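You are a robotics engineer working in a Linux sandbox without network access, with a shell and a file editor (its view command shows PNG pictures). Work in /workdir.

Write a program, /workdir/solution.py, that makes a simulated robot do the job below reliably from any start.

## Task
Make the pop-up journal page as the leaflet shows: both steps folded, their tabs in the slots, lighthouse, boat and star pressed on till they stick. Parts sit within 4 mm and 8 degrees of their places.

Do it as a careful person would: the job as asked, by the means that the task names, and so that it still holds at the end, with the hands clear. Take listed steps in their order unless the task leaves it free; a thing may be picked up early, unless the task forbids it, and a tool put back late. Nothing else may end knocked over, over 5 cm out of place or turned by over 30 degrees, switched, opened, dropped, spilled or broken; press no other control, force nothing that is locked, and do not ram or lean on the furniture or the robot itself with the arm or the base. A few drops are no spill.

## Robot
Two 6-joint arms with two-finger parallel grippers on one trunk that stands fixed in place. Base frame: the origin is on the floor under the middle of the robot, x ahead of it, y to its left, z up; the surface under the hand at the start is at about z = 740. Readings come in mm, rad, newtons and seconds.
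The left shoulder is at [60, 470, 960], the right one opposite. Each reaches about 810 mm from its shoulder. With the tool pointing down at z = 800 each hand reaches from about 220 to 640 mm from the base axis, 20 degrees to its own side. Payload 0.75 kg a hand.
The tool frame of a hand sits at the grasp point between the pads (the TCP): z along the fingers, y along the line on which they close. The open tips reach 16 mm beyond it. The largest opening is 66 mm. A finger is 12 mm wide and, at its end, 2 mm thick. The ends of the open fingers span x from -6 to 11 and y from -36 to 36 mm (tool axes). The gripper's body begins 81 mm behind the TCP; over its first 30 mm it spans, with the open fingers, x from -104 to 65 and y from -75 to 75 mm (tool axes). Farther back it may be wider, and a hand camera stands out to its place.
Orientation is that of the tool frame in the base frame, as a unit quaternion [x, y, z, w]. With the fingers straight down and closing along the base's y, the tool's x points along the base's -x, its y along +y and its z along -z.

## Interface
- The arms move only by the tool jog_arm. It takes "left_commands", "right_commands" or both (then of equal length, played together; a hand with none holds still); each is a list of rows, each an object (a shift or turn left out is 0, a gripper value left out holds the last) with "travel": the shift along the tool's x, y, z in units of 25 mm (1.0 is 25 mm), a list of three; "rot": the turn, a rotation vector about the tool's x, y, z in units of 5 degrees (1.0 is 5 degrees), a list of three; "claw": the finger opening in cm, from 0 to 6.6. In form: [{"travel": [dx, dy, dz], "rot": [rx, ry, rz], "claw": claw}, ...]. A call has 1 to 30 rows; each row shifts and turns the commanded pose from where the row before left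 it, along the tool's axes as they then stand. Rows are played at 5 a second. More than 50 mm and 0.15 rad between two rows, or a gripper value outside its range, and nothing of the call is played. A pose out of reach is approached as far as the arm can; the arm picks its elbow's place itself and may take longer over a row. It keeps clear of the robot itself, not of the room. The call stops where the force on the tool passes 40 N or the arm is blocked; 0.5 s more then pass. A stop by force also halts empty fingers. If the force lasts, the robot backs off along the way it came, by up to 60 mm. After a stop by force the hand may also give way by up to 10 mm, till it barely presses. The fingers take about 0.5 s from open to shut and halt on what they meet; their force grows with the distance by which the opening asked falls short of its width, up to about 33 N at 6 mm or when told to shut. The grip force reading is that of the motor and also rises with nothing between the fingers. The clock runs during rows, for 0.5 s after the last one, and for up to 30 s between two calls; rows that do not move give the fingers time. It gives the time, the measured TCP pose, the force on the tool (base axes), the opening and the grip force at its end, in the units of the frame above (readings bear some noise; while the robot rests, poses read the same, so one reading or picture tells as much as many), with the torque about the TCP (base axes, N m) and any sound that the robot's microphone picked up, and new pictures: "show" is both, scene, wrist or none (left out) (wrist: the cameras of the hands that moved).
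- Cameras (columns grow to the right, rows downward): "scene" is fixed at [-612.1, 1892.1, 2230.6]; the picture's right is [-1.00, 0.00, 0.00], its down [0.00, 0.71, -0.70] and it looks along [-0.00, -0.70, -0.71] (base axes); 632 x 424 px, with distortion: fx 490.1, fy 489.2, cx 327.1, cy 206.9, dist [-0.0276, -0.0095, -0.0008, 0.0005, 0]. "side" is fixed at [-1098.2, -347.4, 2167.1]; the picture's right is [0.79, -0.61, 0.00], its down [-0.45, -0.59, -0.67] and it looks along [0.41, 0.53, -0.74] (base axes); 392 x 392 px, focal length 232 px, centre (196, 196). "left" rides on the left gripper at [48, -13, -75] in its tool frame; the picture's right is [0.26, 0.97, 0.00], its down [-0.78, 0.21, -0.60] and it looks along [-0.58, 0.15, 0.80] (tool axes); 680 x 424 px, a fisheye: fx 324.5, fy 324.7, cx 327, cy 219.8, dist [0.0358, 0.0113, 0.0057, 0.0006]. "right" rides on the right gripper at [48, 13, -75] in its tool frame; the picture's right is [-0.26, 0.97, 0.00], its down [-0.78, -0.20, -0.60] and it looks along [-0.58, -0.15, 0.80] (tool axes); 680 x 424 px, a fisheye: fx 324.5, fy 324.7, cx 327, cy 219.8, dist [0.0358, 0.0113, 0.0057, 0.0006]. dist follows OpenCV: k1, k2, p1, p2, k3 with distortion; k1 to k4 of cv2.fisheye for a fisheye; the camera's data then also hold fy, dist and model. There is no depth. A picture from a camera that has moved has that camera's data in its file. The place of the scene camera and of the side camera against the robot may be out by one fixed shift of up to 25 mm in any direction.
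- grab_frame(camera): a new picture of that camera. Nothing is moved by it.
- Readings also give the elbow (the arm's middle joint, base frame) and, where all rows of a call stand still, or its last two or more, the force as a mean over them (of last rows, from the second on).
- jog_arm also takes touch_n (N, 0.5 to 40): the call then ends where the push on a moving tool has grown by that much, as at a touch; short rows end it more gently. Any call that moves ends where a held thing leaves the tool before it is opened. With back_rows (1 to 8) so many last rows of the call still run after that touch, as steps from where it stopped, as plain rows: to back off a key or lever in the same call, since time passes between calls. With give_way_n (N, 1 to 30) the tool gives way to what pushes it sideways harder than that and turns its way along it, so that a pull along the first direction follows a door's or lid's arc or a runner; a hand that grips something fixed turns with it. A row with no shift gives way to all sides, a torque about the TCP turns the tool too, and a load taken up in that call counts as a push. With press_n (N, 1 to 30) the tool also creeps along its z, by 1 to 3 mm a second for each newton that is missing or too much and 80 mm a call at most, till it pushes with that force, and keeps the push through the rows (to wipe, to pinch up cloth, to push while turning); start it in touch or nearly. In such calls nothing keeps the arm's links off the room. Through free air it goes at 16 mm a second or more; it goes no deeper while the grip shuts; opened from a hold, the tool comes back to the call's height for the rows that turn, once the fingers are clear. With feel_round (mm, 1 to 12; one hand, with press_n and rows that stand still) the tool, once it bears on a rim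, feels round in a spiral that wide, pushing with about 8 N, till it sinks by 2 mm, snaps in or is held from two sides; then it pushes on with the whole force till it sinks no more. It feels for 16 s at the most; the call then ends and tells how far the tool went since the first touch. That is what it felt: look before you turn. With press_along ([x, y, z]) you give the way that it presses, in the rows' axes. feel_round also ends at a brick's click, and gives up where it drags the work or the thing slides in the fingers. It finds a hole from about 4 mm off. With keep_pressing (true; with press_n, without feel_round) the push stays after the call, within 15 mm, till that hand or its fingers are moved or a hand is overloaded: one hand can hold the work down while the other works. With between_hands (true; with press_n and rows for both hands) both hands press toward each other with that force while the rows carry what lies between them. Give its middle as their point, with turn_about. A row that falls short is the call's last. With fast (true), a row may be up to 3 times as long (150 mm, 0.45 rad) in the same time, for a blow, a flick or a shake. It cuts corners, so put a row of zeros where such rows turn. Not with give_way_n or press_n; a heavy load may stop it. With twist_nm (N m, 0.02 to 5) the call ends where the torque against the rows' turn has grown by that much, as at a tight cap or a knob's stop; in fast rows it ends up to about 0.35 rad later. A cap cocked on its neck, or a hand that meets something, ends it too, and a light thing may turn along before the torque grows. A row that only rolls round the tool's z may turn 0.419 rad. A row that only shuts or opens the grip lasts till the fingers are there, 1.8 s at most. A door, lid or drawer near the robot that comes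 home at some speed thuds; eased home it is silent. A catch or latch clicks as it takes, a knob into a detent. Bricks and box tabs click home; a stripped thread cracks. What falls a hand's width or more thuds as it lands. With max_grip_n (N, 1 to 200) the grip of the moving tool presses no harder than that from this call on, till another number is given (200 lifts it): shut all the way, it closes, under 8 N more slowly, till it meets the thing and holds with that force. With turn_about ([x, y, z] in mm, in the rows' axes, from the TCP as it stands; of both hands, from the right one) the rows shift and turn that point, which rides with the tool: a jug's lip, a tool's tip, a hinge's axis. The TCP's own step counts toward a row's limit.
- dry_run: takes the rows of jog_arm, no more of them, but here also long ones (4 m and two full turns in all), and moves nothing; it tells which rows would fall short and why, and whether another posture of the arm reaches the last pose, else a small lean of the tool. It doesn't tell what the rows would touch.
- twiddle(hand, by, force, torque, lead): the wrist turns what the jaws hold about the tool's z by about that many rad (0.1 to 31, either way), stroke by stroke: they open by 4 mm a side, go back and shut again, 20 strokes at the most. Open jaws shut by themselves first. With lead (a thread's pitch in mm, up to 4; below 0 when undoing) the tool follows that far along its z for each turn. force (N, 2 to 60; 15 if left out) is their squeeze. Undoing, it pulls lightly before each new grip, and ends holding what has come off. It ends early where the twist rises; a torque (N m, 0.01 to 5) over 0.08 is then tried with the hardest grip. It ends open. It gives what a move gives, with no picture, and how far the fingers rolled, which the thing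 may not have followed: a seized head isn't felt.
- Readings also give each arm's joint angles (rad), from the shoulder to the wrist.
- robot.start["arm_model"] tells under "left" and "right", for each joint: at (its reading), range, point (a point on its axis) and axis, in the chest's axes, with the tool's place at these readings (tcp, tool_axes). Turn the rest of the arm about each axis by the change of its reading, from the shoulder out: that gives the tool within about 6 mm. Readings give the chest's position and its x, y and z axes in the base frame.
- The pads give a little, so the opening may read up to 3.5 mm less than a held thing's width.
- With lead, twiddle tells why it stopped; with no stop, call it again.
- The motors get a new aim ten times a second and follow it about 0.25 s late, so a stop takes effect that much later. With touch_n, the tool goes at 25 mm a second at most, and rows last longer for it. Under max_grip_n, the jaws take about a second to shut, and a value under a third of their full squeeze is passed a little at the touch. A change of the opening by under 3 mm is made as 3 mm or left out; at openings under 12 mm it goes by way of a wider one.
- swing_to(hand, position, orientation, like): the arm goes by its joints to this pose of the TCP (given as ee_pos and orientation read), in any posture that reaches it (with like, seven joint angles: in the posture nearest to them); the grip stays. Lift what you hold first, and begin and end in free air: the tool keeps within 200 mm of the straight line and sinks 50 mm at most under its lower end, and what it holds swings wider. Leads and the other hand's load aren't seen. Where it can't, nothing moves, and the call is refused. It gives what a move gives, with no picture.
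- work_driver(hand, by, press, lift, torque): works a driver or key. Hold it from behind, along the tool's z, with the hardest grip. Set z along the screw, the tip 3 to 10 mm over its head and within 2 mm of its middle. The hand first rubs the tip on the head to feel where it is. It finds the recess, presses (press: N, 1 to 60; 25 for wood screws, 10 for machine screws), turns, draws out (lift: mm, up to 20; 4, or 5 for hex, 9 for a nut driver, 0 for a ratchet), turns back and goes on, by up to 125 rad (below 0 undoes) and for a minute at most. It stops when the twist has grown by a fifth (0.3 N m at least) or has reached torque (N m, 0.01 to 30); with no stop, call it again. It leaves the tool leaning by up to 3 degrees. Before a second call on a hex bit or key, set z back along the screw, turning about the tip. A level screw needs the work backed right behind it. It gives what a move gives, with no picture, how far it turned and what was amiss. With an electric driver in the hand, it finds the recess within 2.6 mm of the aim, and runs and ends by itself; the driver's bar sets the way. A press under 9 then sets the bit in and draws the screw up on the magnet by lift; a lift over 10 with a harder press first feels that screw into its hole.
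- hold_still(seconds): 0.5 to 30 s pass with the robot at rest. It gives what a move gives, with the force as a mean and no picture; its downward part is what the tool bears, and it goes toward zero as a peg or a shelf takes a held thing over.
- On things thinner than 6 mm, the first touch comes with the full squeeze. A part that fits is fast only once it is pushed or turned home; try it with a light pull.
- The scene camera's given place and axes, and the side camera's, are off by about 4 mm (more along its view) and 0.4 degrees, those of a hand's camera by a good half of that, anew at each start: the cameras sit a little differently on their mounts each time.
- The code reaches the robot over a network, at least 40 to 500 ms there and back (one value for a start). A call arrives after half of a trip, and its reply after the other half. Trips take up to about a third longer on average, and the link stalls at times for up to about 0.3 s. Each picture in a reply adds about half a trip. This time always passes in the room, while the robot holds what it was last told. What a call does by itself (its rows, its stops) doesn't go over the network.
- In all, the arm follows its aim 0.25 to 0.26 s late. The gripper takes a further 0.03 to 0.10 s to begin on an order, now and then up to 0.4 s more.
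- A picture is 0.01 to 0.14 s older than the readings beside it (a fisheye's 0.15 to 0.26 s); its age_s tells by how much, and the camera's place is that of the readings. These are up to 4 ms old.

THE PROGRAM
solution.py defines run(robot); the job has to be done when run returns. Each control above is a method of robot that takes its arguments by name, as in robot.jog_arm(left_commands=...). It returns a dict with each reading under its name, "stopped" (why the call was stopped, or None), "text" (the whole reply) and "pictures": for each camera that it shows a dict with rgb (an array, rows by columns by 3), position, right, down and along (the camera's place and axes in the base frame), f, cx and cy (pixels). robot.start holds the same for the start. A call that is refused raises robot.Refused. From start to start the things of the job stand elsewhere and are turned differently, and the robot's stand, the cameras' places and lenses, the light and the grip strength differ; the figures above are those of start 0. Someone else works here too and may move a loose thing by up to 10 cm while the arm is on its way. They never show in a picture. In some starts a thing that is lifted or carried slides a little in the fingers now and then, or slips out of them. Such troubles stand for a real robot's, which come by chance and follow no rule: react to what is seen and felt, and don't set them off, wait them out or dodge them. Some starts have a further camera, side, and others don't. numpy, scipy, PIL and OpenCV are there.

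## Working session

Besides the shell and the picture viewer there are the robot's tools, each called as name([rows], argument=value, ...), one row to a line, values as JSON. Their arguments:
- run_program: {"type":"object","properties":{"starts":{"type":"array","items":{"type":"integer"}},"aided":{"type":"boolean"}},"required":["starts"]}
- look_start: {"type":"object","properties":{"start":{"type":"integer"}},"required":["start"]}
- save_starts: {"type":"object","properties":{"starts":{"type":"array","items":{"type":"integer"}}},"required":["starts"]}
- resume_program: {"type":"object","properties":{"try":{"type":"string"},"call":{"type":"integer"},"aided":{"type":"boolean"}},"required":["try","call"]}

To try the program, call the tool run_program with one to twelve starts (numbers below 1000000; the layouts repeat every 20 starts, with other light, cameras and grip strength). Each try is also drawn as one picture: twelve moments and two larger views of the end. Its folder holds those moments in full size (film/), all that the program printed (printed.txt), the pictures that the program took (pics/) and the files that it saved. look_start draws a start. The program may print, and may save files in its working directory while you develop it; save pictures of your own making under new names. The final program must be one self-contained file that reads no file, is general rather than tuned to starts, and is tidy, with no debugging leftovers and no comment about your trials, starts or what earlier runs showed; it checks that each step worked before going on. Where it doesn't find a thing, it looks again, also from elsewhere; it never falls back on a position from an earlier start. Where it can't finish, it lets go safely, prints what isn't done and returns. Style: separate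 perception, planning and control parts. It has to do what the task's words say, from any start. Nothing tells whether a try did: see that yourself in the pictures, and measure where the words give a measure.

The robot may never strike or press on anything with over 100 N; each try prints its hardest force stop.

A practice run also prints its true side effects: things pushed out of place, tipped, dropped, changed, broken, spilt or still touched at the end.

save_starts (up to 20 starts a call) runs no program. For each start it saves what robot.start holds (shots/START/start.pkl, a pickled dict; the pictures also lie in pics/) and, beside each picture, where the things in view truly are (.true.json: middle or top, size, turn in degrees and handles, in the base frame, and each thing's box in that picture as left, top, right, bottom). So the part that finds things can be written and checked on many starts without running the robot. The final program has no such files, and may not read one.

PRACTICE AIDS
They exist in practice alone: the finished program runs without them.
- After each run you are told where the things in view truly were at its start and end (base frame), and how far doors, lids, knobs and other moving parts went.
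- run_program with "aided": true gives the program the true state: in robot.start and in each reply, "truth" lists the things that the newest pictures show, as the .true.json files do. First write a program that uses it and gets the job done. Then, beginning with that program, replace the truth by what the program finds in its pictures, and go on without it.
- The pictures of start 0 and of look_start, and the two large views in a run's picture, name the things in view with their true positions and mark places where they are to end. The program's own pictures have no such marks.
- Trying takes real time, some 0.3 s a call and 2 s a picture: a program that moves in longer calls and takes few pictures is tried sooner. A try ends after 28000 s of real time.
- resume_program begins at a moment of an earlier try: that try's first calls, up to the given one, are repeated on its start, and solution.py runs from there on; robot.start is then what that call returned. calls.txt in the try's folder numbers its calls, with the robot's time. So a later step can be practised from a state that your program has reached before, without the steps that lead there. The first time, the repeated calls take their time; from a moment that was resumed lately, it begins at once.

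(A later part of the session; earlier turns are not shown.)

```bash
cd /workdir; cat src/a_base.py src/e_control.py src/g_run.py
```

```text
"""Makes the pop-up journal page: folds both steps, then sticks on lighthouse, boat and star.

Lengths are in mm.  Work is planned in the kit frame: its origin is the middle of the page's
top face, x runs from the page toward the flat strips, y to the left and z up.
"""
import math
import re
from dataclasses import dataclass
from itertools import zip_longest

import cv2
import numpy as np
from scipy.ndimage import gaussian_filter1d, map_coordinates
from scipy.spatial.transform import Rotation

# ======================================================================================
# Geometry
# ======================================================================================

X, Y, Z = np.eye(3)


class Trouble(Exception):
    """A step did not work out."""


def vec(*values):
    return np.array(values, float)


def unit(v):
    return v / np.linalg.norm(v, axis=-1, keepdims=True)


def turn(rotvec):
    """Rotation matrix of a rotation vector (rad)."""
    angle = math.sqrt(rotvec[0] ** 2 + rotvec[1] ** 2 + rotvec[2] ** 2)
    if angle < 1e-12:
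        return np.eye(3)
    x, y, z = rotvec / angle
    k = np.array([[0, -z, y], [z, 0, -x], [-y, x, 0]])
    return np.eye(3) + math.sin(angle) * k + (1 - math.cos(angle)) * k @ k


def about(axis, degrees):
    return turn(axis * math.radians(degrees))


def rotvec_of(matrix):
    return Rotation.from_matrix(matrix).as_rotvec()


def squared_up(matrix):
    u, _, vt = np.linalg.svd(matrix)
    return u @ vt


class Pose:
    """A rigid placement: origin p and axes R."""

    def __init__(self, p=(0, 0, 0), R=np.eye(3)):
        self.p, self.R = np.array(p, float), R

    def __matmul__(self, other):
        return Pose(self.p + self.R @ other.p, self.R @ other.R)

    def inverse(self):
        return Pose(-self.R.T @ self.p, self.R.T)

    def apply(self, points):
        return np.asarray(points, float) @ self.R.T + self.p

    def shifted(self, shift):
        return Pose(self.p + shift, self.R)

    def nudged(self, change):
        """Shifted by change[:3] and turned about its own origin by change[3:]."""
        return Pose(self.p + change[:3], turn(change[3:6]) @ self.R)

    def minus(self, other):
        """The nudge that takes other to this pose."""
        return np.concatenate([self.p - other.p, rotvec_of(self.R @ other.R.T)])


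def yaw_of(pose):
    return math.degrees(math.atan2(pose.R[1, 0], pose.R[0, 0]))


def flattened(pose):
    """The part of a pose that lies in the plane z = 0."""
    return Pose(pose.p * (1, 1, 0), about(Z, yaw_of(pose)))


def solve(residuals, x, steps, rounds=5):
    """Gauss-Newton with numeric slopes.  Returns the solution and its information matrix."""
    x = np.array(x, float)
    for _ in range(rounds):
        r = residuals(x)
        slopes = np.array([(residuals(x + s * e) - r) / s for s, e in zip(steps, np.eye(len(x)))]).T
        information = slopes.T @ slopes
        change = np.linalg.solve(information, slopes.T @ r)
        x -= change
        if change @ information @ change < 1e-2:
            break
    return x, information


def softened(r, scale):
    """Residuals whose squares grow only slowly beyond scale, so that strays count little."""
    return np.sign(r) * scale * np.sqrt(np.log1p((r / scale) ** 2))


# ======================================================================================
# The kit and the hand
# ======================================================================================

CARD = 1.6                      # thickness of the strips
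MAT_Z = -2.5
HINGE_X, HINGE_Z = 70.0, -0.9   # the crease between the page and a strip
PAGE_HALF = (70.0, 115.0)
SLOT_HALF = (1.85, 14.0)
TAB_HALF, TAB_LENGTH, SHOULDER_GAP = 12.5, 3.0, 2.0


@dataclass(frozen=True)
class Step:
    name: str
    y: float
    half_width: float
    height: float
    depth: float
    hold: tuple                 # x, y and lean of the hand that holds the page while this step is folded
    raised: tuple               # angles of the back, top and face creases as the strip is pinched
    pinch: float                # how far from its crease the face panel is pinched
    landing: float              # ... and where a finger comes down on it to tuck it in
    tuck_z: tuple               # height of the fingertips as they bend the face down, begin and end shutting, sink the tab

    @property
    def side(self):
        """Sign of y at the strip's outer edge; the hand of that side folds it."""
        return 1 if self.y > 0 else -1

    @property
    def slot_x(self):
        return HINGE_X - self.depth

    @property
    def face_length(self):
        return self.height - SHOULDER_GAP

    @property
    def flat_end(self):
        return HINGE_X + self.height + self.depth + self.face_length

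    @property
    def clear_opening(self):
        """An opening at which the fingers pass down round the folded step."""
        return min(FULL_OPENING, self.depth + 22)

    def corners(self, folds):
        """The three creases and the free end on the strip's middle line, for these angles of the creases."""
        headings = np.radians(np.cumsum(folds, axis=-1))
        panels = vec(self.height, self.depth, self.face_length)[:, None] * np.stack(
            [np.cos(headings), 0 * headings, np.sin(headings)], axis=-1)
        return vec(HINGE_X, self.y, HINGE_Z) + np.insert(np.cumsum(panels, axis=-2), 0, 0, axis=-2)


TALL = Step("tall step", y=58.0, half_width=34.0, height=52.0, depth=38.0, hold=(6.0, -60.0, 40.0),
            raised=(13, 81, 7), pinch=23.0, landing=34.0, tuck_z=(18.0, 18.0, 30.0, 19.0))
LOW = Step("low step", y=-52.0, half_width=36.0, height=38.0, depth=52.0, hold=(-5.0, 85.0, 34.0),
           raised=(5, 88, 6), pinch=17.0, landing=29.0, tuck_z=(15.5, 18.0, 20.0, 11.0))
STEPS = (TALL, LOW)


@dataclass(frozen=True)
class Part:
    """A gummed part.  A cutout's origin is the middle of its foot, the star's is its centre."""
    name: str
    home: tuple                 # where it waits on the board
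    place: tuple                # where it belongs on the page
    step: Step = None
    profile: tuple = ()         # y and z of a cutout's corners on one side, from its foot up
    coloured_foot: tuple = ()   # ... and those of the lower corner of its coloured part
    grip_z: float = 0.0         # how high above its foot a cutout is taken

    @property
    def middle(self):
        return self.profile[-1][1] / 2 * Z if self.profile else np.zeros(3)

    def errors(self, pose):
        """By how many mm and degrees the part is off its place at this pose."""
        return (np.linalg.norm(pose.apply(self.middle) - self.middle - self.place),
                math.degrees(np.linalg.norm(rotvec_of(pose.R))))

    def sits(self, pose, most_miss, most_turn):
        miss, angle = self.errors(pose)
        return miss < most_miss and angle < most_turn


LIGHTHOUSE = Part("lighthouse", (50.0, 220.0, -2.0), (TALL.slot_x - CARD, TALL.y, 0.0), TALL,
                  ((21, 0), (21, 76), (0, 94)), (11, 7), 72.0)
BOAT = Part("boat", (48.0, -220.0, -2.0), (LOW.slot_x - CARD, LOW.y, 0.0), LOW,
            ((16.7, 0), (34, 17.3), (34, 50.7), (16.7, 68)), (16.7, 0), 57.0)
STAR = Part("star", (148.0, 220.0, 28.3), (-30.0, 62.0, 0.6))
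STAR_POINT = 29.0               # from the star's centre to its points
STAR_BENDS = 10.0               # ... and to the two lines along x at which it bends

TIP = Pose((3.7, 0.0, 15.4))    # middle of the shut fingertips, in the tool frame
TIP_HALF = 4.9
FULL_OPENING = 66.0
HAND_CORNERS = np.array([(x, y * sign, -z) for x, y, zs in ((-42, 75, (92, 120)), (25, 75, (92, 120)), (61, 25, (85, 110)),
                                                            (-115, 27, (110, 160))) for z in zs for sign in (1, -1)])
BODY_FRONT = ((843, 868, 903, 1050), (178, 164, 155, 120))      # heights in the base frame, and the x of the body's front there


# ======================================================================================
# Control
# ======================================================================================

ROW_SHIFT, ROW_TURN, CALL_ROWS = 25.0, math.radians(5), 30     # units and size of a jog_arm call
LEAST_ELBOW = 0.42              # rad; straighter than this the arm is at the end of its reach
LEAST_WRIST = 0.12
MOST_BIAS = vec(5, 5, 5, 0.025, 0.025, 0.025)
TABLE_Z = 750.0                 # about the page's height in the base frame


class Arm:
    """One arm, moved by the true pose of its fingertips in the kit frame."""

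    def __init__(self, robot, hand, kit):
        self.robot, self.hand, self.partner = robot, hand, None
        self.side = 1.0 if hand == "left" else -1.0
        self.kinematics = Kinematics(robot.start, hand)
        self.clicks = 0
        self.ways = np.zeros(6)
        self.read(robot.start)
        self.command = self.read_pose       # what the robot has been told, in its own terms
        self.goal = self.q                  # the joint readings that are wanted
        self.bias = np.zeros(6)             # what the commands lack beyond the servos' model
        self.push = np.zeros(3)             # the force that the fingertips are to exert
        seat = self.read_pose.inverse() @ Picture(robot.start["pictures"][hand]).read_pose
        self.calibration = Calibration(self.kinematics, kit, seat)
        self.home = kit                     # where this arm first found the page

    # ---- readings

    def read(self, reply):
        def value(name):
            return np.array(reply[f"{self.hand}_{name}"], float)

        self.read_pose = Pose(value("ee_pos"), Rotation.from_quat(value("orientation")).as_matrix())
        self.q = self.kinematics.joints_read(value("joint angles")[JOINTS], self.read_pose)
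        self.force = value("contact_force")
        self.opening = float(value("grip_width"))
        self.reply = reply

    @property
    def tip(self):
        return self.calibration.tip(self.q, self.ways)

    @property
    def aim(self):
        """Where the fingertips are meant to be."""
        return self.calibration.tip(self.goal)

    @property
    def holds_card(self):
        """Whether the shut fingers have a card between them."""
        return 0.15 < self.opening < 4

    @property
    def page(self):
        """How far the page has slid and turned since this arm was calibrated."""
        return flattened(self.home.inverse() @ self.calibration.kit())

    def expect_page(self, kit):
        """Takes in where the other arm has the page, if that is further off than the arms' errors explain."""
        slid = flattened(self.calibration.kit().inverse() @ kit)
        if np.linalg.norm(slid.p) > 35 or abs(yaw_of(slid)) > 12:
            self.calibration.move_kit(slid)

    # ---- paths, as lists of joint readings, one for each row

    def usable(self, q):
        low, high = self.kinematics.limits.T
        return (q is not None and q[2] > LEAST_ELBOW and q[4] > LEAST_WRIST
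                and bool(np.all((q > low + 0.05) & (q < high - 0.05))))

    def posture(self, tip):
        """The joint readings for a pose of the fingertips, with the wrist bent the usual way."""
        seed = self.kinematics.rest.copy()
        seed[[1, 2, 3, 4]] = 0.5, 1.2, 0.0, 1.3
        for roll in (0.0, 2.0, -2.0):
            seed[5] = roll
            q = self.calibration.joints(tip, seed)
            if q is not None:
                if q[4] < 0:
                    q[[3, 4, 5]] = q[3] + math.pi, -q[4], q[5] + math.pi
                q = self.calibration.joints(tip, (q + math.pi) % (2 * math.pi) - math.pi)
                if self.usable(q):
                    return q
        return None

    def room(self, tip, force=0.0):
        """How far the hand's command stays from the robot's body as the fingertips press down at a pose."""
        q = self.posture(tip)
        if q is None:
            raise Trouble(f"the {self.hand} arm can't reach {tip.p.round()}")
        corners = (self._command(q, 0, -force * Z) @ TIP).apply(HAND_CORNERS)
        return (corners[:, 0] - np.interp(corners[:, 2], *BODY_FRONT)).min()

    def line(self, tips, speed, spin=30.0, start=None):
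        """A path straight through poses of the fingertips, at mm and degrees a second."""
        q = self.goal if start is None else start
        here, path = self.calibration.tip(q), []
        for tip in tips:
            change = tip.minus(here)
            rows = max(1, math.ceil(5 * max(np.linalg.norm(change[:3]) / speed,
                                            math.degrees(np.linalg.norm(change[3:])) / spin)))
            for k in range(1, rows + 1):
                q = self.calibration.joints(here.nudged(change * k / rows), q)
                if not self.usable(q):
                    raise Trouble(f"the {self.hand} arm can't reach {tip.p.round()}")
                path.append(q)
            here = tip
        return path

    def sweep(self, q, start=None):
        """A path on which the joints turn evenly to q."""
        start = self.goal if start is None else start
        poses = [self.kinematics.pose(start + (q - start) * k / 10) for k in range(11)]
        steps = np.array([b.minus(a) for a, b in zip(poses, poses[1:])])
        rows = math.ceil(10 * max(np.linalg.norm(steps[:, :3], axis=1).max() / 25,
                                  np.linalg.norm(steps[:, 3:], axis=1).max() / 0.11, 0.1))
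        return [start + (q - start) * k / rows for k in range(1, rows + 1)]

    # ---- playing paths

    def _command(self, q, ways=0, push=(0, 0, 0)):
        tool, points, axes = self.kinematics.chain(q)
        torques = 1e-3 * np.cross(axes, tool.apply(TIP.p) - points) @ self.calibration.kit().R @ push
        return self.kinematics.pose(q + Servos.lead(self.kinematics.weight_torques(q), ways, torques)).nudged(self.bias)

    def commands(self, path, push):
        """What to tell the robot for a path, over which the fingertips' push changes evenly to the one given."""
        commands, reached = [], self.goal.copy()
        for k, q in enumerate(path, 1):
            moving = np.abs(q - reached) > 5e-4
            self.ways[moving], reached[moving] = np.sign(q - reached)[moving], q[moving]
            commands.append(self._command(q, self.ways, self.push + (push - self.push) * k / len(path)))
        self.goal, self.push = path[-1], push
        return commands

    def _row(self, command, opening):
        local = self.command.inverse() @ command
        self.command = command
        row = {"travel": (local.p / ROW_SHIFT).tolist(), "rot": (rotvec_of(local.R) / ROW_TURN).tolist()}
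        return row if opening is None else {**row, "claw": opening / 10}

    def play(self, commands, openings=(), **options):
        """Plays commanded poses, with the openings that go with the first of them."""
        waiting = list(zip_longest(commands, openings))
        while waiting:
            rows = [self._row(*entry) for entry in waiting[:CALL_ROWS]]
            reply = self.robot.jog_arm(**{f"{self.hand}_commands": rows}, **options)
            self.read(reply)
            self.clicks += "click" in str(reply.get("heard"))
            reason = reply["stopped"] or next((reply[key] for key in reply if "out of reach" in key), None)
            played = len(rows)
            if reason:
                self.command = self._command(self.q)
                self.partner.take_up(reply)
                if "left the tool" not in reason:
                    self.goal, self.push = self.q, np.zeros(3)
                    raise Trouble(f"the {self.hand} arm was stopped: {reason}")
                played = int(re.search(r"row (\d+)", reason).group(1)) - 1
            waiting = waiting[played:]

    def take_up(self, reply):
        """A stop of the other arm also halts this one where it is: it takes up its push again."""
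        self.read(reply)
        self.command = self._command(self.q)
        if self.push.any():
            self.follow([self.goal], self.push)

    def wait(self, rows=1, **options):
        self.play([self.command] * rows, **options)

    def follow(self, path, push=(0, 0, 0), opening=None, evenly=False, free=False, **options):
        """Plays a path, going to an opening at once or evenly along it.

        In free air the arm learns its bias from where it comes to rest.
        """
        commands, openings = self.commands(path, vec(*push)), [] if opening is None else [opening]
        if evenly:
            openings = np.linspace(min(self.opening, FULL_OPENING), opening, len(path) + 1)[1:].tolist()
        self.play(commands + commands[-1:], openings, **options)
        if free:
            miss = np.clip(self.kinematics.pose(self.goal).minus(self.read_pose), -MOST_BIAS, MOST_BIAS)
            self.bias = np.clip(self.bias + 0.5 * miss, -MOST_BIAS, MOST_BIAS)

    def restart(self):
        """Tells the robot anew where the hand is to be, so that its command is known."""
        pose = self.read_pose.shifted((0, 0, 10))
        self.read(self.robot.swing_to(hand=self.hand, position=pose.p.tolist(),
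                                      orientation=Rotation.from_matrix(pose.R).as_quat().tolist()))
        self.command, self.goal, self.push = pose, self.q, np.zeros(3)

    def settle(self, within=1.0, axes=(1, 1, 1), tries=8):
        """Makes up, in free air, for what the last move fell short or overshot by."""
        aim, goal = self.aim, self.goal
        for k in range(tries):
            if np.linalg.norm((self.tip.p - aim.p) * axes) < within * (1 + k / tries):
                return
            self.goal = self.q
            self.follow([goal], free=True)

    def move(self, *tips, speed=80.0, spin=30.0, **options):
        self.follow(self.line(tips, speed, spin), **options)

    def swing(self, tip, **options):
        q = self.posture(tip)
        if q is None:
            raise Trouble(f"the {self.hand} arm can't reach {tip.p.round()}")
        self.follow(self.sweep(q), free=True, **options)

    def grip(self, opening, force=None):
        options = {} if force is None else {"max_grip_n": force}
        self.play([self.command] * 2, [opening], **options)

    # ---- the hand's camera

    def snap(self):
        """A picture at rest, placed by the calibration."""
        before = self.q
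        self.wait(show="wrist")
        if np.abs(self.q - before).max() > 2.5e-3:
            self.wait(2, show="wrist")
        picture = Picture(self.reply["pictures"][self.hand])
        picture.pose = self.calibration.camera(self.q, self.ways)
        return picture

    def look(self, flat_steps, slid=3.0, least_support=45):
        """A picture at rest.  If the page's edges show well in it, they place it and renew the page's place."""
        picture = self.snap()
        spread = self.calibration.camera_spread(self.q) + slid * SLIDE
        fit = locate(picture, flat_steps, 3 * spread)
        if fit.support >= least_support and fit.crosswise_support >= 12:
            moved = np.abs(fit.pose.minus(picture.pose) / spread)[SLIDE > 0].max() > 4
            self.calibration.loosen(100.0 if moved else slid)
            self.calibration.add(self.q, self.ways, fit)
            picture.pose, picture.shows_page = self.calibration.camera(self.q, self.ways), True
        return picture

    def find_fingers(self, picture):
        fit = fit_camera(picture, self.calibration.camera_seat(), finger_edges(self.opening), (16, 10, 6, 3, 2),
                         Calibration.SPREAD[Calibration.SEAT])
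        if fit.support >= 40:
            self.calibration.add_seat(fit)


def run(robot):
    job = Job(robot)
    stages = [("finding the page", job.calibrate), ("the tall step", lambda: job.fold(TALL)),
              ("the low step", lambda: job.fold(LOW)), ("the lighthouse", lambda: job.mount_cutout(LIGHTHOUSE)),
              ("the boat", lambda: job.mount_cutout(BOAT)), ("the star", job.mount_star)]
    failures = (Trouble, robot.Refused, np.linalg.LinAlgError)
    try:
        while stages:
            stages[0][1]()
            stages.pop(0)
        print("The page is done.")
    except failures as failure:
        print(f"Stopped: {failure}.  Not done: {', '.join(name for name, _ in stages)}.")
    for arm in job.arms.values():
        try:
            job.let_go(arm)
        except failures as failure:
            print(f"The {arm.hand} hand is not clear: {failure}.")
```

```bash
cd /workdir; cat src/f_job.py
```

```text
# ======================================================================================
# The job
# ======================================================================================

FULL_GRIP = 200.0               # the limit that lifts the limit on the grip
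LEAST_ROOM = 6.0                # between a hand and the robot's body
SEEN = 0.6                      # share of an outline that must lie on edges for the thing to count as seen
ASKEW_OPENING = 8.5             # the most that a card lying askew between the fingers keeps them apart
MOST_MISS, MOST_TURN = 4.0, 8.0     # mm and degrees that a part may sit off its place


class Job:
    def __init__(self, robot):
        self.robot = robot
        self.flat = list(STEPS)         # the steps whose strips still lie flat
        self.leans = {}                 # by how much each folded step's face leans back
        self.taken = {}                 # for an arm that carries a part, the pose at which it took it
        kit = self.first_glance()
        self.arms = {side: Arm(robot, hand, kit) for side, hand in ((1, "left"), (-1, "right"))}
        for side, arm in self.arms.items():
            arm.partner = self.arms[-side]

    def first_glance(self):
        """Roughly where the page lies in the base frame, or else the middle of the hands' reach."""
        support, kit = 100, Pose((330, 0, TABLE_Z))
        for hand in ("left", "right"):
            picture = Picture(self.robot.start["pictures"][hand])
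            picture.pose = picture.read_pose.shifted((0, 0, -TABLE_Z))
            fit = locate(picture, self.flat)
            if fit.support > support:
                support, kit = fit.support, flattened(picture.read_pose @ fit.pose.inverse()).shifted(TABLE_Z * Z)
        return kit

    # ---- getting about

    def rise(self, arm, z=TRAVEL_Z):
        here = arm.aim
        if here.p[2] < z - 1:
            arm.move(here.shifted((0, 0, z - here.p[2])), free=True)

    def travel(self, arm, pose, z=TRAVEL_Z, **options):
        """Up, across at height z and straight down to a pose."""
        self.rise(arm, z)
        arm.swing(pose.shifted((0, 0, max(0.0, z - pose.p[2]))), **options)
        if pose.p[2] < z:
            arm.move(pose, free=True)

    def park(self, arm):
        self.travel(arm, arm.page.inverse() @ park_pose(arm.side), opening=FULL_OPENING)

    def survey(self, arm):
        """Looks for the page from above, from one place after another."""
        for pose in survey_poses(arm.side):
            if arm.posture(pose) is not None:
                self.travel(arm, pose)
                picture = arm.look(self.flat, least_support=80)
                if picture.shows_page:
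                    return picture
        raise Trouble("the page is not to be seen")

    def view(self, arm, pose, z=TRAVEL_Z, **options):
        """A picture from a pose by the page.  If the page has been moved, the hand finds it and follows it."""
        self.travel(arm, pose, z, **options)
        picture = arm.look(self.flat)
        if not picture.shows_page:
            self.survey(arm)
        if np.linalg.norm(arm.aim.p - pose.p) > 10:
            arm.partner.expect_page(arm.calibration.kit())
            self.travel(arm, pose, z)
            picture = arm.look(self.flat)
        return picture

    def calibrate(self):
        """Each arm learns from pictures of the page and of its fingers where its fingertips truly are."""
        for arm in self.arms.values():
            arm.restart()
        self.park(self.arms[1])
        for arm in (self.arms[-1], self.arms[1]):
            arm.find_fingers(self.survey(arm))
            for pose in calibration_poses(arm.side):
                if arm.posture(pose) is not None:
                    arm.swing(pose)
                    arm.find_fingers(arm.look(self.flat, slid=0.0))
            arm.home = arm.calibration.kit()
            arm.partner.expect_page(arm.home)
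            self.park(arm)

    # ---- the page

    def press_down(self, arm, pose, force):
        arm.move(pose.shifted((0, 0, 8)), speed=60, free=True)
        arm.settle(2.0, tries=3)
        arm.move(pose, speed=15)
        arm.follow([arm.goal] * 3, push=-force * Z)

    def let_up(self, arm):
        arm.follow([arm.goal] * 3)
        arm.move(arm.aim.shifted(15 * Z), speed=20)

    def hold(self, arm, pose):
        """Holds the page down with the shut fingertips, at a pose or as near to it as the robot's body allows."""
        self.view(arm, pose.shifted((0, 25 * arm.side, 70)), opening=FULL_OPENING)
        arm.grip(0, FULL_GRIP)
        self.press_down(arm, pose.shifted(max(0.0, LEAST_ROOM - arm.room(pose, HOLD_FORCE)) * X), HOLD_FORCE)

    def unhold(self, arm):
        self.let_up(arm)
        self.park(arm)

    def draw_page(self, step, distance):
        """Takes the page by a folded step and slides it away from the robot's body."""
        arm, grip = self.arms[step.side], step_grip(step)
        self.travel(arm, grip.shifted((0.6 * step.height + 8) * Z), z=100, opening=step.clear_opening)
        arm.settle(1.5)
        arm.move(grip, speed=30)
        arm.grip(0, 12)
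        arm.wait(5)
        start = arm.tip.p
        arm.move(grip.shifted(distance * X), speed=15, push=0.7 * X)
        arm.follow([arm.goal])
        arm.grip(step.clear_opening)
        slid = flattened(Pose(arm.tip.p - start))
        arm.move(arm.aim.shifted(70 * Z), speed=30)
        for each in self.arms.values():
            each.calibration.move_kit(slid)
        self.view(arm, step_view(step), z=85, opening=FULL_OPENING)

    def make_room(self, step, uses):
        """Draws the page by a step till the hands have room for these uses: (side, pose, downward force)."""
        for _ in range(2):
            room = min(self.arms[side].room(pose, force) for side, pose, force in uses)
            if room < LEAST_ROOM - 2:
                self.draw_page(step, LEAST_ROOM - room)

    # ---- folding

    def feel_for_end(self, step):
        """Slides the far finger along the mat against the strip's end and tells where it comes to rest."""
        arm, end = self.arms[step.side], step.flat_end
        arm.move(flick_pose(step, end + 6, MAT_Z), speed=10, push=(0, 0, -3))
        arm.move(flick_pose(step, end - 2, MAT_Z), speed=10, push=(-1.6, 0, -2))
        return arm.tip.apply((TIP_HALF, step.side * FULL_OPENING / 2, 0))

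    def bend_up(self, step):
        """Drags the strip's end up by friction, first a little for a better hold, then till it stays bent."""
        arm, end = self.arms[step.side], step.flat_end
        arm.move(flick_pose(step, end + 7, 40), flick_pose(step, end + 7, 4), free=True)
        poses = lifting_poses(step, self.feel_for_end(step), [(0, 0, 0), (1.5, 1.5, 1)])
        arm.move(poses[0], push=(-1.7, 0, -1))
        arm.move(poses[1], speed=10, push=(-1.7, 0, 0))
        arm.move(poses[1].shifted((7, 0, -2)), speed=10)
        poses = lifting_poses(step, self.feel_for_end(step), [(0, 0, 0), (2, 4, 4), (3, 10, 7), (6, 21, 11), (9, 33, 14)])
        arm.move(poses[0], push=(-1.7, 0, -1))
        arm.move(*poses[1:3], speed=20, push=(-1.7, 0, 0))
        arm.move(*poses[3:], speed=40, push=(-1.2, 0, 0))
        arm.move(flick_pose(step, end + 7, 55), speed=30)

    def raise_strip(self, step):
        """Gets a finger under the strip, raises it and pinches its face panel."""
        arm, end = self.arms[step.side], step.flat_end
        self.view(arm, flick_pose(step, end - 30, 70, 20), opening=FULL_OPENING, max_grip_n=FULL_GRIP)
        self.flat.remove(step)
        for _ in range(7):
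            self.bend_up(step)
            arm.move(flick_pose(step, end + 7, 1.5, 20), free=True)
            arm.move(*raising_poses(step), speed=30)
            arm.move(pinch_pose(step, step.raised), speed=20, spin=15, opening=16, evenly=True)
            arm.grip(0)
            arm.wait(2)
            if arm.holds_card:
                return
            arm.move(flick_pose(step, end - 65, 135, 20), flick_pose(step, end - 10, 95, 20), opening=FULL_OPENING)
            arm.look(self.flat)
        raise Trouble("the strip keeps slipping away")

    def crease(self, step):
        """Leads the pinched face panel round so that each of the three creases is bent in turn."""
        arm, folds = self.arms[step.side], step.raised
        for target in CREASING:
            arm.move(*creasing_poses(step, folds, target), speed=60, spin=40)
            folds = target
        arm.grip(50)
        arm.move(pinch_pose(step, folds, 40), speed=40)

    def view_step(self, step):
        return self.view(self.arms[step.side], step_view(step), z=130, opening=FULL_OPENING)

    def push_over(self, step):
        """Pushes the back panel upright, and on beyond that while it springs back.  Tells the angle that it keeps."""
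        arm = self.arms[step.side]
        for angle in (88, 132, 140):
            poses = push_over_poses(step, angle)
            clear = poses[2].shifted(30 * X)
            arm.move(poses[0].shifted(110 * Z), opening=0, free=True)
            arm.move(poses[0], free=True)
            arm.move(*poses[1:], speed=30)
            arm.move(*poses[-2:1:-1], clear, speed=40)
            arm.move(clear.shifted((10, 0, 100)), opening=FULL_OPENING, free=True)
            (back, _, _), _ = see_step(self.view_step(step), step, *CREASED)
            if back > LEAST_BACK:
                return back
        raise Trouble("the strip's back panel keeps springing back")

    def tuck_in(self, step, back):
        """Comes down astride the strip, shuts it into a box and pushes its tab down into the slot."""
        arm, shut = self.arms[step.side], step.depth + 3.5
        above, *way = tucking_poses(step, back)
        self.travel(arm, above, z=130)
        arm.move(*way, speed=20)
        arm.clicks = 0
        arm.move(astride(step, HINGE_X + 0.5, step.tuck_z[2], shut), speed=15, opening=shut, evenly=True)
        for k in range(10):
            if arm.clicks or arm.opening > shut + 2.5:
                break
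            arm.move(astride(step, HINGE_X + 0.5 + 0.8 * k, max(5.0, step.tuck_z[3] - k), shut), speed=10)
        arm.grip(FULL_OPENING)
        arm.move(arm.aim.shifted(90 * Z), speed=40)

    def latch(self, step, back):
        """Tucks the tab in till the step is seen to stand by itself."""
        for _ in range(6):
            self.tuck_in(step, back)
            picture = self.view_step(step)
            (back, _, _), share = see_step(picture, step, *LATCHED)
            if share > SEEN:
                self.leans[step] = 90 - back
                return
            (back, _, _), _ = see_step(picture, step, *SPRUNG)
            if back < LEAST_BACK:
                back = self.push_over(step)
        raise Trouble("the tab does not stay in its slot")

    def fold(self, step):
        holder = self.arms[-step.side]
        self.hold(holder, folding_hold(step))
        self.raise_strip(step)
        self.crease(step)
        self.latch(step, self.push_over(step))
        self.unhold(holder)
        self.make_room(step, uses_after(step))
        self.park(self.arms[step.side])

    # ---- the parts

    def find(self, arm, part):
        """Where a part waits.  If it isn't where the board keeps it, it is looked for from further off."""
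        home = guess = arm.page.inverse() @ Pose(part.home)
        for lookout in [None] + lookouts(home):
            if lookout is not None:
                if arm.posture(lookout) is None:
                    continue
                self.travel(arm, lookout)
                guess, share = see_waiting(arm.snap(), part, home, 50)
                if share < SEEN or arm.posture(part_view(guess)) is None:
                    continue
            self.travel(arm, part_view(guess), opening=FULL_OPENING)
            pose, share = see_waiting(arm.snap(), part, guess, 6)
            if share > SEEN:
                return pose
        raise Trouble(f"the {part.name} is not to be seen")

    def take_cutout(self, part, cutout):
        """Pinches a cutout near its top and lifts it.  Tells the fingertips' pose in its frame, if it came along."""
        arm, grip = self.arms[part.step.side], cutout_grip(part)
        self.travel(arm, cutout @ grip.shifted(35 * Z), z=125, opening=30)
        arm.settle(2.0, tries=3)
        arm.move(cutout @ grip, speed=40, free=True)
        arm.settle()
        sideways = (cutout.inverse() @ arm.tip).p[1]
        arm.grip(0, 20)
        arm.wait(5)
        self.taken[arm], height = arm.aim, (cutout.inverse() @ arm.tip).p[2]
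        arm.move(arm.aim.shifted(25 * Z), speed=25)
        return Pose((0, sideways, height), grip.R) if arm.holds_card else None

    def aim_cutout(self, part, grip):
        """Brings a held cutout in front of its place and tells how it truly sits in the fingers."""
        arm, lean = self.arms[part.step.side], self.leans[part.step]
        self.view(arm, cutout_landing(part, lean, 10, 55).shifted(45 * arm.side * Y) @ grip, z=part.grip_z + 55)
        arm.move(cutout_landing(part, lean, 10, 30) @ grip, free=True)
        hover = cutout_landing(part, lean, 2, 7)
        for _ in range(3):
            arm.move(hover @ grip, speed=30, free=True)
            arm.settle(1.5)
            cutout, share = see_held_cutout(arm.snap(), part, arm.tip @ grip.inverse())
            if not arm.holds_card:
                raise Trouble(f"the {part.name} has slipped out of the fingers")
            if share > 0.5:
                grip = cutout.inverse() @ arm.tip
                if np.abs(cutout.p - hover.p).max() < 2.5:
                    break
        return grip

    def stand_cutout(self, part, grip):
        """Stands a held cutout in front of its step, shifts it sideways into line and lets it lean on the step."""
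        arm, lean = self.arms[part.step.side], self.leans[part.step]
        arm.move(cutout_landing(part, lean, 0, 3.5) @ grip, speed=15, free=True)
        arm.settle(1.2, (0.7, 0.7, 0.5), tries=4)
        landed = cutout_landing(part, lean, 0, -0.5) @ grip
        arm.move(landed, speed=10)
        for _ in range(4):
            arm.wait(2)
            miss = (arm.tip.p - landed.p) * (0.5, 0.8, 0)
            if np.linalg.norm(miss) < 0.8:
                break
            arm.move(arm.aim.shifted(-miss), speed=5)
        self.shear_off(arm)

    def shear_off(self, arm):
        """Opens the fingers and slides them down the standing part, which frees them from its gum."""
        stand = arm.aim
        del self.taken[arm]
        arm.grip(RELEASE_OPENING)
        arm.move(stand.shifted((0.5, 0, -8)), speed=10)
        arm.move(stand.shifted((1, 0, -12)), speed=5, opening=24, evenly=True)
        arm.move(stand.shifted(40 * Z), speed=30)

    def view_cutout(self, part, guess):
        """Where a cutout stands on the page."""
        arm = self.arms[part.step.side]
        for shift in (0, 25):
            picture = self.view(arm, part_view(Pose(part.place)).shifted(shift * Y), z=115, opening=FULL_OPENING)
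            cutout, share = see_cutout(picture, part, guess, (3, 4, 0.4, 1, 4, 3))
            if share > SEEN:
                return cutout
        raise Trouble(f"the {part.name} does not stand at its step")

    def place_cutout(self, part):
        """Leans a cutout on its step, anew if it has come to stand too far aside, and tells where it stands."""
        arm, cutout = self.arms[part.step.side], None
        for _ in range(4):
            grip = self.take_cutout(part, cutout or upright(part, self.find(arm, part)))
            if grip is None:
                del self.taken[arm]
                cutout = cutout and self.view_cutout(part, cutout)
                continue
            self.stand_cutout(part, self.aim_cutout(part, grip))
            cutout = self.view_cutout(part, cutout_leaning(part, self.leans[part.step]))
            if abs(cutout.apply(part.middle)[1] - part.place[1]) < 2.5:
                break
        if cutout is None:
            raise Trouble(f"the fingers don't get hold of the {part.name}")
        return cutout

    def press_cutout(self, part, cutout):
        """Squeezes a cutout and its step between the fingers, which also sets the step square."""
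        arm, step = self.arms[part.step.side], part.step
        self.travel(arm, round_cutout(part, cutout, part.grip_z + 35), z=115, opening=step.clear_opening)
        self.hold(arm.partner, pressing_hold(step))
        arm.move(round_cutout(part, cutout, step.height + 8), speed=40, free=True)
        arm.settle(1.5, tries=4)
        arm.move(round_cutout(part, cutout, step.height), round_cutout(part, cutout, step.height / 2), speed=15)
        arm.grip(0, SQUEEZE)
        arm.wait(6)
        arm.move(round_cutout(part, Pose(part.place), step.height / 2), speed=10)
        arm.wait(18)
        arm.grip(step.clear_opening)
        arm.move(arm.aim.shifted(90 * Z), speed=30)
        self.unhold(arm.partner)

    def mount_cutout(self, part):
        cutout = self.place_cutout(part)
        for _ in range(3):
            self.press_cutout(part, cutout)
            cutout = self.view_cutout(part, Pose(part.place))
            if part.sits(cutout, 0.7 * MOST_MISS, 0.5 * MOST_TURN):
                break
        self.confirm(part, cutout)
        self.park(self.arms[part.step.side])

    def confirm(self, part, pose):
        miss, angle = part.errors(pose)
        print(f"The {part.name} sits {miss:.1f} mm and {angle:.1f} degrees off its place.")
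        if not part.sits(pose, MOST_MISS, MOST_TURN):
            raise Trouble(f"the {part.name} is too far off its place")

    def take_star(self):
        """Pinches the point that juts out over the star's block and peels the star up off the block."""
        arm = self.arms[1]
        for _ in range(3):
            star = self.find(arm, STAR)
            self.travel(arm, star @ star_grip(25), z=130, opening=14)
            arm.settle()
            arm.move(star @ star_grip(), speed=20, free=True)
            arm.settle()
            arm.grip(0, 4)
            arm.wait(6)
            if 0.15 < arm.opening < ASKEW_OPENING:
                arm.move(*[star @ star_tipped(degrees) for degrees in (10, 20, 32)], speed=15)
                arm.grip(0, 15)
                arm.wait(3)
            if arm.holds_card:
                self.taken[arm] = arm.aim
                arm.move(arm.aim.shifted(30 * Z), speed=30)
                return
            arm.move(star @ star_grip(25), speed=20, opening=14)
        raise Trouble("the fingers don't get hold of the star")

    def aim_star(self, grip, offset):
        """Brings the held star just over its place, as the other hand's camera sees it, and tells its grip."""
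        arm, other = self.arms[1], self.arms[-1]
        hover = star_hover(5).shifted(offset)
        other.move(star_view(), opening=FULL_OPENING, free=True)
        for _ in range(4):
            star, share = see_star(other.look(self.flat), arm.tip @ grip.inverse(), (4, 4, 3, 4, 2, 4), (0, 4), 22)
            if share < 0.45 or not arm.holds_card:
                raise Trouble("the star is not in the fingers")
            grip = star.inverse() @ arm.tip
            miss, yaw = hover.apply(-STAR_POINT * Y) - star.apply(-STAR_POINT * Y), yaw_of(star)
            if np.linalg.norm(miss) < 3 and abs(yaw) < 2.5:
                break
            arm.move(placed(about(Z, -yaw) @ star.R, -STAR_POINT * Y, hover.apply(-STAR_POINT * Y)) @ grip,
                     speed=20, free=True)
            arm.settle(1.5, tries=3)
        return grip, arm.tip.shifted(miss - 5 * Z)

    def lay_star(self):
        """Lays the star down from its far point on.  The other hand pins it while the fingers are drawn off its gum."""
        arm, other = self.arms[1], self.arms[-1]
        grip, offset = STAR_HANGS, vec(1, -1.5, 0)
        hover = star_hover(14) @ grip
        arm.move(hover.shifted((20, 145, 55)), hover.shifted(25 * Z), hover, free=True)
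        self.view(other, star_view(), opening=FULL_OPENING)
        for tries_left in range(4, -1, -1):
            grip, touch = self.aim_star(grip, offset)
            poses = star_landing(touch)
            arm.move(*poses, speed=15)
            star, share = see_star(other.look(self.flat), Pose(STAR.place), (4, 4, 0.3, 5, 2, 4), (20, 6), 11)
            miss = (star.p + Y - STAR.place) * (1, 1, 0)
            other.grip(0, FULL_GRIP)
            if np.linalg.norm(miss) < 2.2 and abs(yaw_of(star)) < 4 or not tries_left:
                break
            offset -= 0.5 * miss
            self.press_down(other, star_pin().shifted((0, -35, -1)), 10)
            arm.move(*poses[::-1], poses[0].shifted((0, -15, 25)), speed=20)
            self.let_up(other)
            arm.move(poses[0].shifted(14 * Z), speed=20, free=True)
        other.move(star_pin().shifted(30 * Z))
        self.press_down(other, star_pin(), PIN_FORCE)
        other.wait(10)
        del self.taken[arm]
        arm.grip(10)
        arm.move(arm.aim.shifted(20 * Y), speed=15)
        arm.move(arm.aim.shifted((0, 20, 30)), speed=30)
        self.let_up(other)
        other.move(star_view())
        self.park(other)

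    def view_star(self):
        """Where the star lies on the page."""
        for shift in (0, 25):
            picture = self.view(self.arms[1], star_press(Pose(STAR.place)).shifted((0, shift, 60)), z=120, opening=FULL_OPENING)
            star, share = see_star(picture, Pose(STAR.place), (4, 4, 0.3, 0.5, 0.5, 5))
            if share > SEEN:
                return star
        raise Trouble("the star does not lie on its place")

    def press_star(self):
        arm, star = self.arms[1], self.view_star()
        arm.grip(0, FULL_GRIP)
        for y in (0, 15, -15):
            self.press_down(arm, star_press(star, y), STAR_FORCE)
            arm.wait(10)
            self.let_up(arm)
        self.confirm(STAR, self.view_star())

    def mount_star(self):
        self.take_star()
        self.lay_star()
        self.press_star()

    # ---- the end

    def let_go(self, arm):
        """Ends any push, brings a carried part back to where it was taken, and moves the hand clear."""
        arm.follow([arm.goal] * 3)
        if arm in self.taken and arm.holds_card:
            self.travel(arm, self.taken[arm], z=130)
            self.shear_off(arm)
        arm.grip(min(FULL_OPENING, arm.opening + 20), FULL_GRIP)
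        self.park(arm)
```

```bash
cd /workdir; cat src/d_plan.py; cat dev/mk.sh; cat dev/dbg.py dev/stub.py dev/g1.py
```

```text
# ======================================================================================
# Planning: poses of the fingertips in the kit frame
# ======================================================================================

CREASING = ((13, 108, 8), (10, 32, 102), (72, 34, 24), (36, 52, 42))     # angles of the creases that a strip is led through
LEAST_BACK = 62.0               # from this angle of the back crease on, the open hand can come down astride the strip
HOLD_FORCE, PIN_FORCE, STAR_FORCE, SQUEEZE = 18.0, 15.0, 20.0, 25.0     # N
RELEASE_OPENING = 8.0
TRAVEL_Z = 165.0                # fingertips above this pass over everything on the board


def hand_axes(azimuth, lean, roll=0.0):
    """Tool axes of a hand whose fingers point down and, by lean, toward the azimuth (degrees)."""
    return about(Z, azimuth) @ about(Y, -lean) @ np.diag([-1.0, 1.0, -1.0]) @ about(Z, roll)


def from_side(side, lean, roll=0.0):
    """Tool axes of a hand that comes in from its own side, its fingers closing along x."""
    return hand_axes(-90 * side, lean, roll * side)


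def placed(axes, feature, point):
    """The pose that puts a feature, given from the fingertips in tool axes, on a point."""
    return Pose(vec(*point) - axes @ vec(*feature), axes)


def in_xz(degrees):
    return vec(math.cos(math.radians(degrees)), 0, math.sin(math.radians(degrees)))


def park_pose(side):
    return Pose((30, 330 * side, 250), hand_axes(0, 0))


def survey_poses(side):
    """Views from which a hand looks for the page."""
    return [Pose((x, y * side, 175), hand_axes(0, 0)) for x, y in ((40, 70), (0, 160), (110, 160), (0, -10), (110, 0), (-70, 70))]


def calibration_poses(side):
    return [Pose((20, 60 * side, 120), hand_axes(0, 0)), Pose((100, 90 * side, 100), from_side(side, 30)),
            Pose((170, 80 * side, 60), from_side(side, 35, -20))]


def hold_pose(step, x, y, lean):
    """The other hand's fingertips on the page while a step is worked on."""
    return placed(hand_axes(106 * step.side, lean), (TIP_HALF, 0, 0), (x, y, 0))


def folding_hold(step):
    return hold_pose(step, *step.hold)


def pressing_hold(step):
    return hold_pose(step, -25, -92 * step.side, 41)


def flick_pose(step, x, z, tilt=8.0):
    """The corner of the open hand's far finger at the strip's end, beside the tab."""
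    return placed(from_side(step.side, 36, -tilt), (TIP_HALF, step.side * FULL_OPENING / 2, 0),
                  (x, step.y + step.side * (step.half_width - 10), z))


def lifting_poses(step, touch, shapes):
    """The far finger, which touches the flat strip's end at this point, drags the end up through these shapes."""
    ends = [touch + step.corners(folds)[3] - step.corners((0, 0, 0))[3] for folds in shapes]
    return [flick_pose(step, x, z, max(8, 0.25 * sum(folds))) for (x, _, z), folds in zip(ends, shapes)]


def raising_poses(step):
    """The far finger, from under the strip's end, stands its top and face panels up."""
    points = [step.corners((0, top, 2))[3] - 18 * in_xz(max(72, top)) for top in (12, 30, 45, 60, 75)]
    return [flick_pose(step, x, z, 20) for x, _, z in points]


def pinch_pose(step, folds, back_off=0.0):
    """The fingertips on the face panel, coming over its free end."""
    heading = sum(folds)
    point = step.corners(folds)[2] + (step.pinch + back_off) * in_xz(heading) + (0, 16 * step.side, 0)
    return Pose(point, about(Y, 90 - heading) @ from_side(step.side, 10))


def creasing_poses(step, start, end):
    start, end = vec(*start), vec(*end)
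    return [pinch_pose(step, start + (end - start) * k / 12) for k in range(1, 13)]


def over_strip(step, x, z):
    return Pose((x, step.y + 10 * step.side, z), from_side(step.side, 20))


def push_over_poses(step, angle):
    """The shut fingers push the back panel over from behind, up to this angle."""
    way = [vec(1.4, 0, 0.48), vec(0.77, 0, 0.48)] + [0.81 * in_xz(a) for a in np.linspace(62, angle, 4)]
    return [over_strip(step, HINGE_X + step.height * x, step.height * z) for x, _, z in way]


def astride(step, far_x, z, opening):
    """The hand astride the step, its far fingertip at far_x."""
    return over_strip(step, far_x - opening / 2, z)


def tucking_poses(step, back):
    """The open hand comes down astride a creased strip: its near finger bends the face down, its far one rights the back."""
    folds, h = (back, 57, 44), step.height
    corners = step.corners(folds)
    x, _, z = corners[2] + step.landing * in_xz(sum(folds))
    clear = corners[1, 0] + 7
    way = [(x + FULL_OPENING, 2.3 * h), (x + FULL_OPENING, z - 4), (clear, h + 6), (clear, h), (clear - 2, 0.8 * h),
           (HINGE_X + 9, 0.65 * h), (HINGE_X + 3, 0.54 * h), (HINGE_X + 1, 0.42 * h), (HINGE_X + 1, step.tuck_z[0]),
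           (HINGE_X + 1, step.tuck_z[1])]
    return [astride(step, x, z, FULL_OPENING) for x, z in way]


def step_view(step):
    return Pose((50, step.y + 75 * step.side, 85), from_side(step.side, 25))


def step_grip(step):
    """The fingertips round a folded step, near the page's middle line."""
    return Pose((step.slot_x + step.depth / 2, step.y - 15 * step.side, 0.4 * step.height), from_side(step.side, 10))


def part_view(at):
    """A view of a part that stands at this pose."""
    return Pose(at.p, flattened(at).R) @ Pose((-65, 0, 105), hand_axes(0, 0))


def lookouts(at):
    """Views of the board all round a part's holder."""
    return [Pose(at.p * (1, 1, 0) + (x, y, 175), hand_axes(0, 0)) for x, y in ((-70, 0), (-70, 70), (-70, -70), (10, 0))]


def upright(part, cutout):
    """A cutout's pose, stood upright about the point at which it is taken."""
    return placed(flattened(cutout).R, part.grip_z * Z, cutout.apply(part.grip_z * Z))


def cutout_grip(part):
    """The fingertips in a cutout's frame."""
    return Pose((0, 0, part.grip_z), from_side(part.step.side, 10))


def cutout_leaning(part, face_lean):
    """A cutout in front of its place, leaning on the top edge of a face that itself leans by so much."""
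    lean = max(9.5, face_lean + 4)
    gap = part.step.height * (math.tan(math.radians(lean)) - math.tan(math.radians(face_lean)))
    return Pose(vec(*part.place) - gap * X, about(Y, lean))


def cutout_landing(part, face_lean, back_off=0.0, z=0.0):
    """A held cutout short of that: the opening finger draws it along by its gum, and must not lever it on the edge."""
    upright = cutout_leaning(part, face_lean) @ Pose(R=turn(-2.2 / part.step.height * Y))
    return upright.shifted((CARD / 2 - RELEASE_OPENING / 2 - back_off, 0, z))


def round_cutout(part, cutout, z):
    """The hand astride a step and the cutout that leans on it."""
    step = part.step
    shear = (cutout.apply(step.height * Z)[0] - part.place[0]) * min(1.0, z / step.height)
    return Pose((part.place[0] + shear + step.depth / 2, step.y, z), from_side(step.side, 35))


def star_axes(pitch):
    """Tool axes of a hand that comes from the left, pitched down this far, one finger over the other."""
    return hand_axes(-90, 90 - pitch, -90)


def in_yz(degrees):
    return vec(0, math.cos(math.radians(degrees)), math.sin(math.radians(degrees)))


def star_grip(back_off=0.0):
    """The fingertips round the star's left point, in its frame."""
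    return placed(star_axes(32), (0, 2, -9), (0, STAR_POINT + 0.5 + back_off, 0))


def star_tipped(degrees):
    """The fingertips as they tip the star up over its block's far edge, in its frame at rest."""
    return placed(star_axes(32), (0, 0, -9), (STAR_POINT + 0.5) * Y + 46 * (in_yz(degrees) - Y))


STAR_HANGS = Pose((0, STAR_POINT - 8.6, 0), about(X, -49) @ star_axes(41))      # the fingertips in the carried star's frame


def star_hover(z):
    """The star as it hangs in the fingers, its far point this high over where that belongs."""
    return placed(about(X, 49), -STAR_POINT * Y, vec(*STAR.place) + (0, -STAR_POINT, z))


def star_landing(touch):
    """From where the star's far point touches the page, the fingertips bend the rest down after it."""
    return [touch.shifted(49 * (in_yz(degrees) - in_yz(49))) for degrees in (49, 40, 30, 21, 13)]


def star_view():
    return Pose((-40, 15, 75), hand_axes(82, 20, 85))


def star_pin():
    """The right hand's fingertips on the star's far half."""
    return Pose(vec(*STAR.place) + (0, -16, 1.6), hand_axes(80, 27, 90))


def star_press(star, y=0.0):
    """The left hand's fingertips on a star that lies at this pose."""
    return Pose((star.p[0], star.p[1] + y, STAR.place[2] + 0.6), hand_axes(0, 0))


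def uses_after(step):
    """What the hands do nearest to the robot's body once a step is folded: side, pose and downward force."""
    if step is TALL:
        return [(1, folding_hold(LOW), HOLD_FORCE)]
    return [(-1, pressing_hold(TALL), HOLD_FORCE), (1, pressing_hold(LOW), HOLD_FORCE), (-1, star_pin(), PIN_FORCE),
            (1, star_landing(star_hover(0) @ STAR_HANGS)[-1], 0.0), (1, star_press(Pose(STAR.place)), STAR_FORCE)]
#!/bin/bash
cd /workdir; cat src/[a-g]_*.py dev/dbg.py dev/stub.py dev/$1 > solution.py; python3 -m py_compile solution.py


import pickle, os, time, inspect, builtins
np.set_printoptions(precision=1, suppress=True, linewidth=200)
NAMES={'lighthouse':'gummed lighthouse cutout','boat':'gummed boat cutout','star':'gummed paper star'}
class Rec:
    def __init__(s, robot): s.robot=robot; s.start=robot.start; s.Refused=robot.Refused; s.log=[]; s.n=0; s.last=robot.start
    def __getattr__(s, name):
        def call(**kw):
            r=getattr(s.robot,name)(**kw); s.n+=1; s.last=r; return r
        return call
_out=[]; _pics=[]; CALL0=0; WATCH=[None]
def note(*a): _out.append(re.sub(r'\[ +','[',re.sub(r' +',' ',' '.join(str(x) for x in a))).replace('.0,',',').replace('.0]',']').replace('. ',' ').replace('.]',']'))
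def things(r): return {t['name']:t for t in r.get('truth') or []}
def folds_of(r,step): return [things(r).get(f'pop-up page {step.name} {p}',{}).get('now') for p in ('back','top','face')]
def where():
    return next((f'{f.function}:{f.lineno-JOB_LINE}' for f in inspect.stack(0) if isinstance(f.frame.f_locals.get('self'),Job) and f.function not in('travel','rise','park','look','view','view_step','g')),'')
def true_part(T,part):
    pg=T['pop-up page']; t=T[NAMES[part.name]]; P=Pose(pg['centre'],about(Z,pg['yaw']+90))
    c=P.inverse().apply(t['centre'])-(0,0,.8); R=about(Z,t['yaw']-pg['yaw'])
    if part is STAR: return Pose(c,R@about(X,t['tilt']))
    R=R@about(Y,90-t['tilt']); return Pose(c-R@Z*t['size'][1]/2,R)
def seen(r):
    T=things(r); out=[]; pg=T.get('pop-up page')
    if pg: out.append('pg%d,%d,%d'%(*pg['centre'][:2],pg['yaw']+90))
    w=WATCH[0]
    if isinstance(w,Step):
        f=folds_of(r,w)
        if None not in f: c=w.corners(f); out+=[np.round(f).astype(int),'tab',(c[3]+3*in_xz(sum(f)))[[0,2]]]
    elif isinstance(w,Part) and pg and NAMES[w.name] in T:
        t=T[NAMES[w.name]]; out+=[true_part(T,w).p,'yaw',t['yaw']-pg['yaw'],'tilt',t['tilt']]
        if w.step and None not in folds_of(r,w.step): out.append(np.round(folds_of(r,w.step)).astype(int))
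    return out
_play=Arm.play
def play(a,commands,openings=(),**o):
    n0=a.clicks
    try: _play(a,commands,openings,**o)
    finally: note('#%d'%(a.robot.n+CALL0),where(),a.hand[0],a.tip.p.round(),'m',a.tip.p-a.aim.p,'w',a.opening,'g%.0f'%a.reply[a.hand+'_grip_force'],*seen(a.reply),*([a.reply['heard']] if a.reply.get('heard') else []),*(['STOP '+a.reply['stopped'][:50]] if a.reply['stopped'] else []))
Arm.play=play
_snap=Arm.snap
def snap(a):
    p=_snap(a); n=a.robot.n+CALL0; cv2.imwrite('p%03d.png'%n,p.rgb[::-1,::-1,::-1].astype(np.uint8))
    d=a.reply['pictures'][a.hand]; _pics.append(dict(n=n,where=where(),hand=a.hand,data=dict(d),truth=a.reply.get('truth'),pic=p,opening=a.opening)); return p
Arm.snap=snap
_look=Arm.look
_locate=locate; FIT=[None]
def locate(*a,**k): FIT[0]=_locate(*a,**k); return FIT[0]
def look(a,*x,**k):
    before=a.calibration.kit(); r=_look(a,*x,**k); d=(before.inverse()@a.calibration.kit()).minus(Pose()); f=FIT[0]
    note('   look' if r.shows_page else 'LOOK FAILED',f.support,f.crosswise_support,'page moved' if r.shows_page and np.abs(d[:2]).max()<8 else 'JUMP',d[:3],np.degrees(d[5:])); return r
Arm.look=look
def dump():
    open('notes.txt','w').write('\n'.join(_out)+'\n')
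    for e in _pics: p=e.pop('pic'); e['pose']=(p.pose.p,p.pose.R)
    pickle.dump(_pics,open('pics.pkl','wb'))
JOB_LINE=Job.__init__.__code__.co_firstlineno-8
_run=run
def run(robot):
    robot=Rec(robot)
    try: body(robot)
    except Exception as e:
        import traceback; note(traceback.format_exc()[-900:]); print(repr(e))
    finally: dump()
def checkpoint(name,job):
    robot=job.robot
    class P(pickle.Pickler):
        def persistent_id(s,o): return 'robot' if o is robot else o.name if isinstance(o,(Step,Part)) else None
        def reducer_override(s,o):
            if isinstance(o,type) and o.__name__ in globals() and globals()[o.__name__] is o and o.__module__==__name__: return (eval,('__import__("builtins")._G["%s"]'%o.__name__,))
            return NotImplemented
    with open(name+'.ck','wb') as f: P(f).dump((robot.n+CALL0,job))
    note('checkpoint',name,robot.n+CALL0)
def restore(run,name,robot):
    global CALL0
    builtins._G=globals()
    class U(pickle.Unpickler):
        def persistent_load(s,p): return {'robot':robot,**{o.name:o for o in(TALL,LOW,LIGHTHOUSE,BOAT,STAR)}}[p]
    CALL0,job=U(open(f'/workdir/runs/{run}/{name}.ck','rb')).load()
    return job
def _logged(f):
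    def g(picture,*a,**k):
        pose,share=f(picture,*a,**k); part=a[0] if isinstance(a[0],Part) else STAR; T={t['name']:t for t in _pics[-1]['truth'] or []}
        t=true_part(T,part) if 'pop-up page' in T and NAMES[part.name] in T else None
        note('SEE',where().split(':')[0],part.name[:4],pose.apply(part.middle),round(yaw_of(pose),1),'sh',round(share,2),*(['err',pose.apply(part.middle)-t.apply(part.middle),round(yaw_of(pose)-yaw_of(t),1)] if t else [])); return pose,share
    return g
see_star,see_cutout,see_held_cutout=map(_logged,(see_star,see_cutout,see_held_cutout))
_see_step=see_step
def see_step(picture,step,*a):
    f,s=_see_step(picture,step,*a); t=folds_of(_pics[-1],step); note('SEE',where().split(':')[0],step.name[:4],f.round(),round(s,2),'true',None if None in t else np.round(t)); return f,s
def _stage(name):
    f=getattr(Job,name)
    def g(job,*a):
        w=[x for x in a if isinstance(x,(Step,Part))]; WATCH[0]=w[0] if w else STAR if 'star' in name else WATCH[0]
        job.args=a; checkpoint(name+('.'+WATCH[0].name.split()[0] if WATCH[0] else ''),job); return f(job,*a)
    setattr(Job,name,g)
for _n in ('fold','raise_strip','push_over','latch','make_room','mount_cutout','stand_cutout','press_cutout','take_star','lay_star','press_star'): _stage(_n)
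_room=Arm.room
def room(a,*x):
    r=_room(a,*x); note('   room',a.hand,x[0].p.round(),round(r,1)); return r
Arm.room=room
_print=print
def print(*a): note('PRINT',*a); _print(*a)
def rest(job,k):
    for f in [lambda:job.fold(TALL),lambda:job.fold(LOW),lambda:job.mount_cutout(LIGHTHOUSE),lambda:job.mount_cutout(BOAT),job.mount_star][k:]: f()
    for a in job.arms.values(): job.let_go(a)
def body(robot): _run(robot)
```

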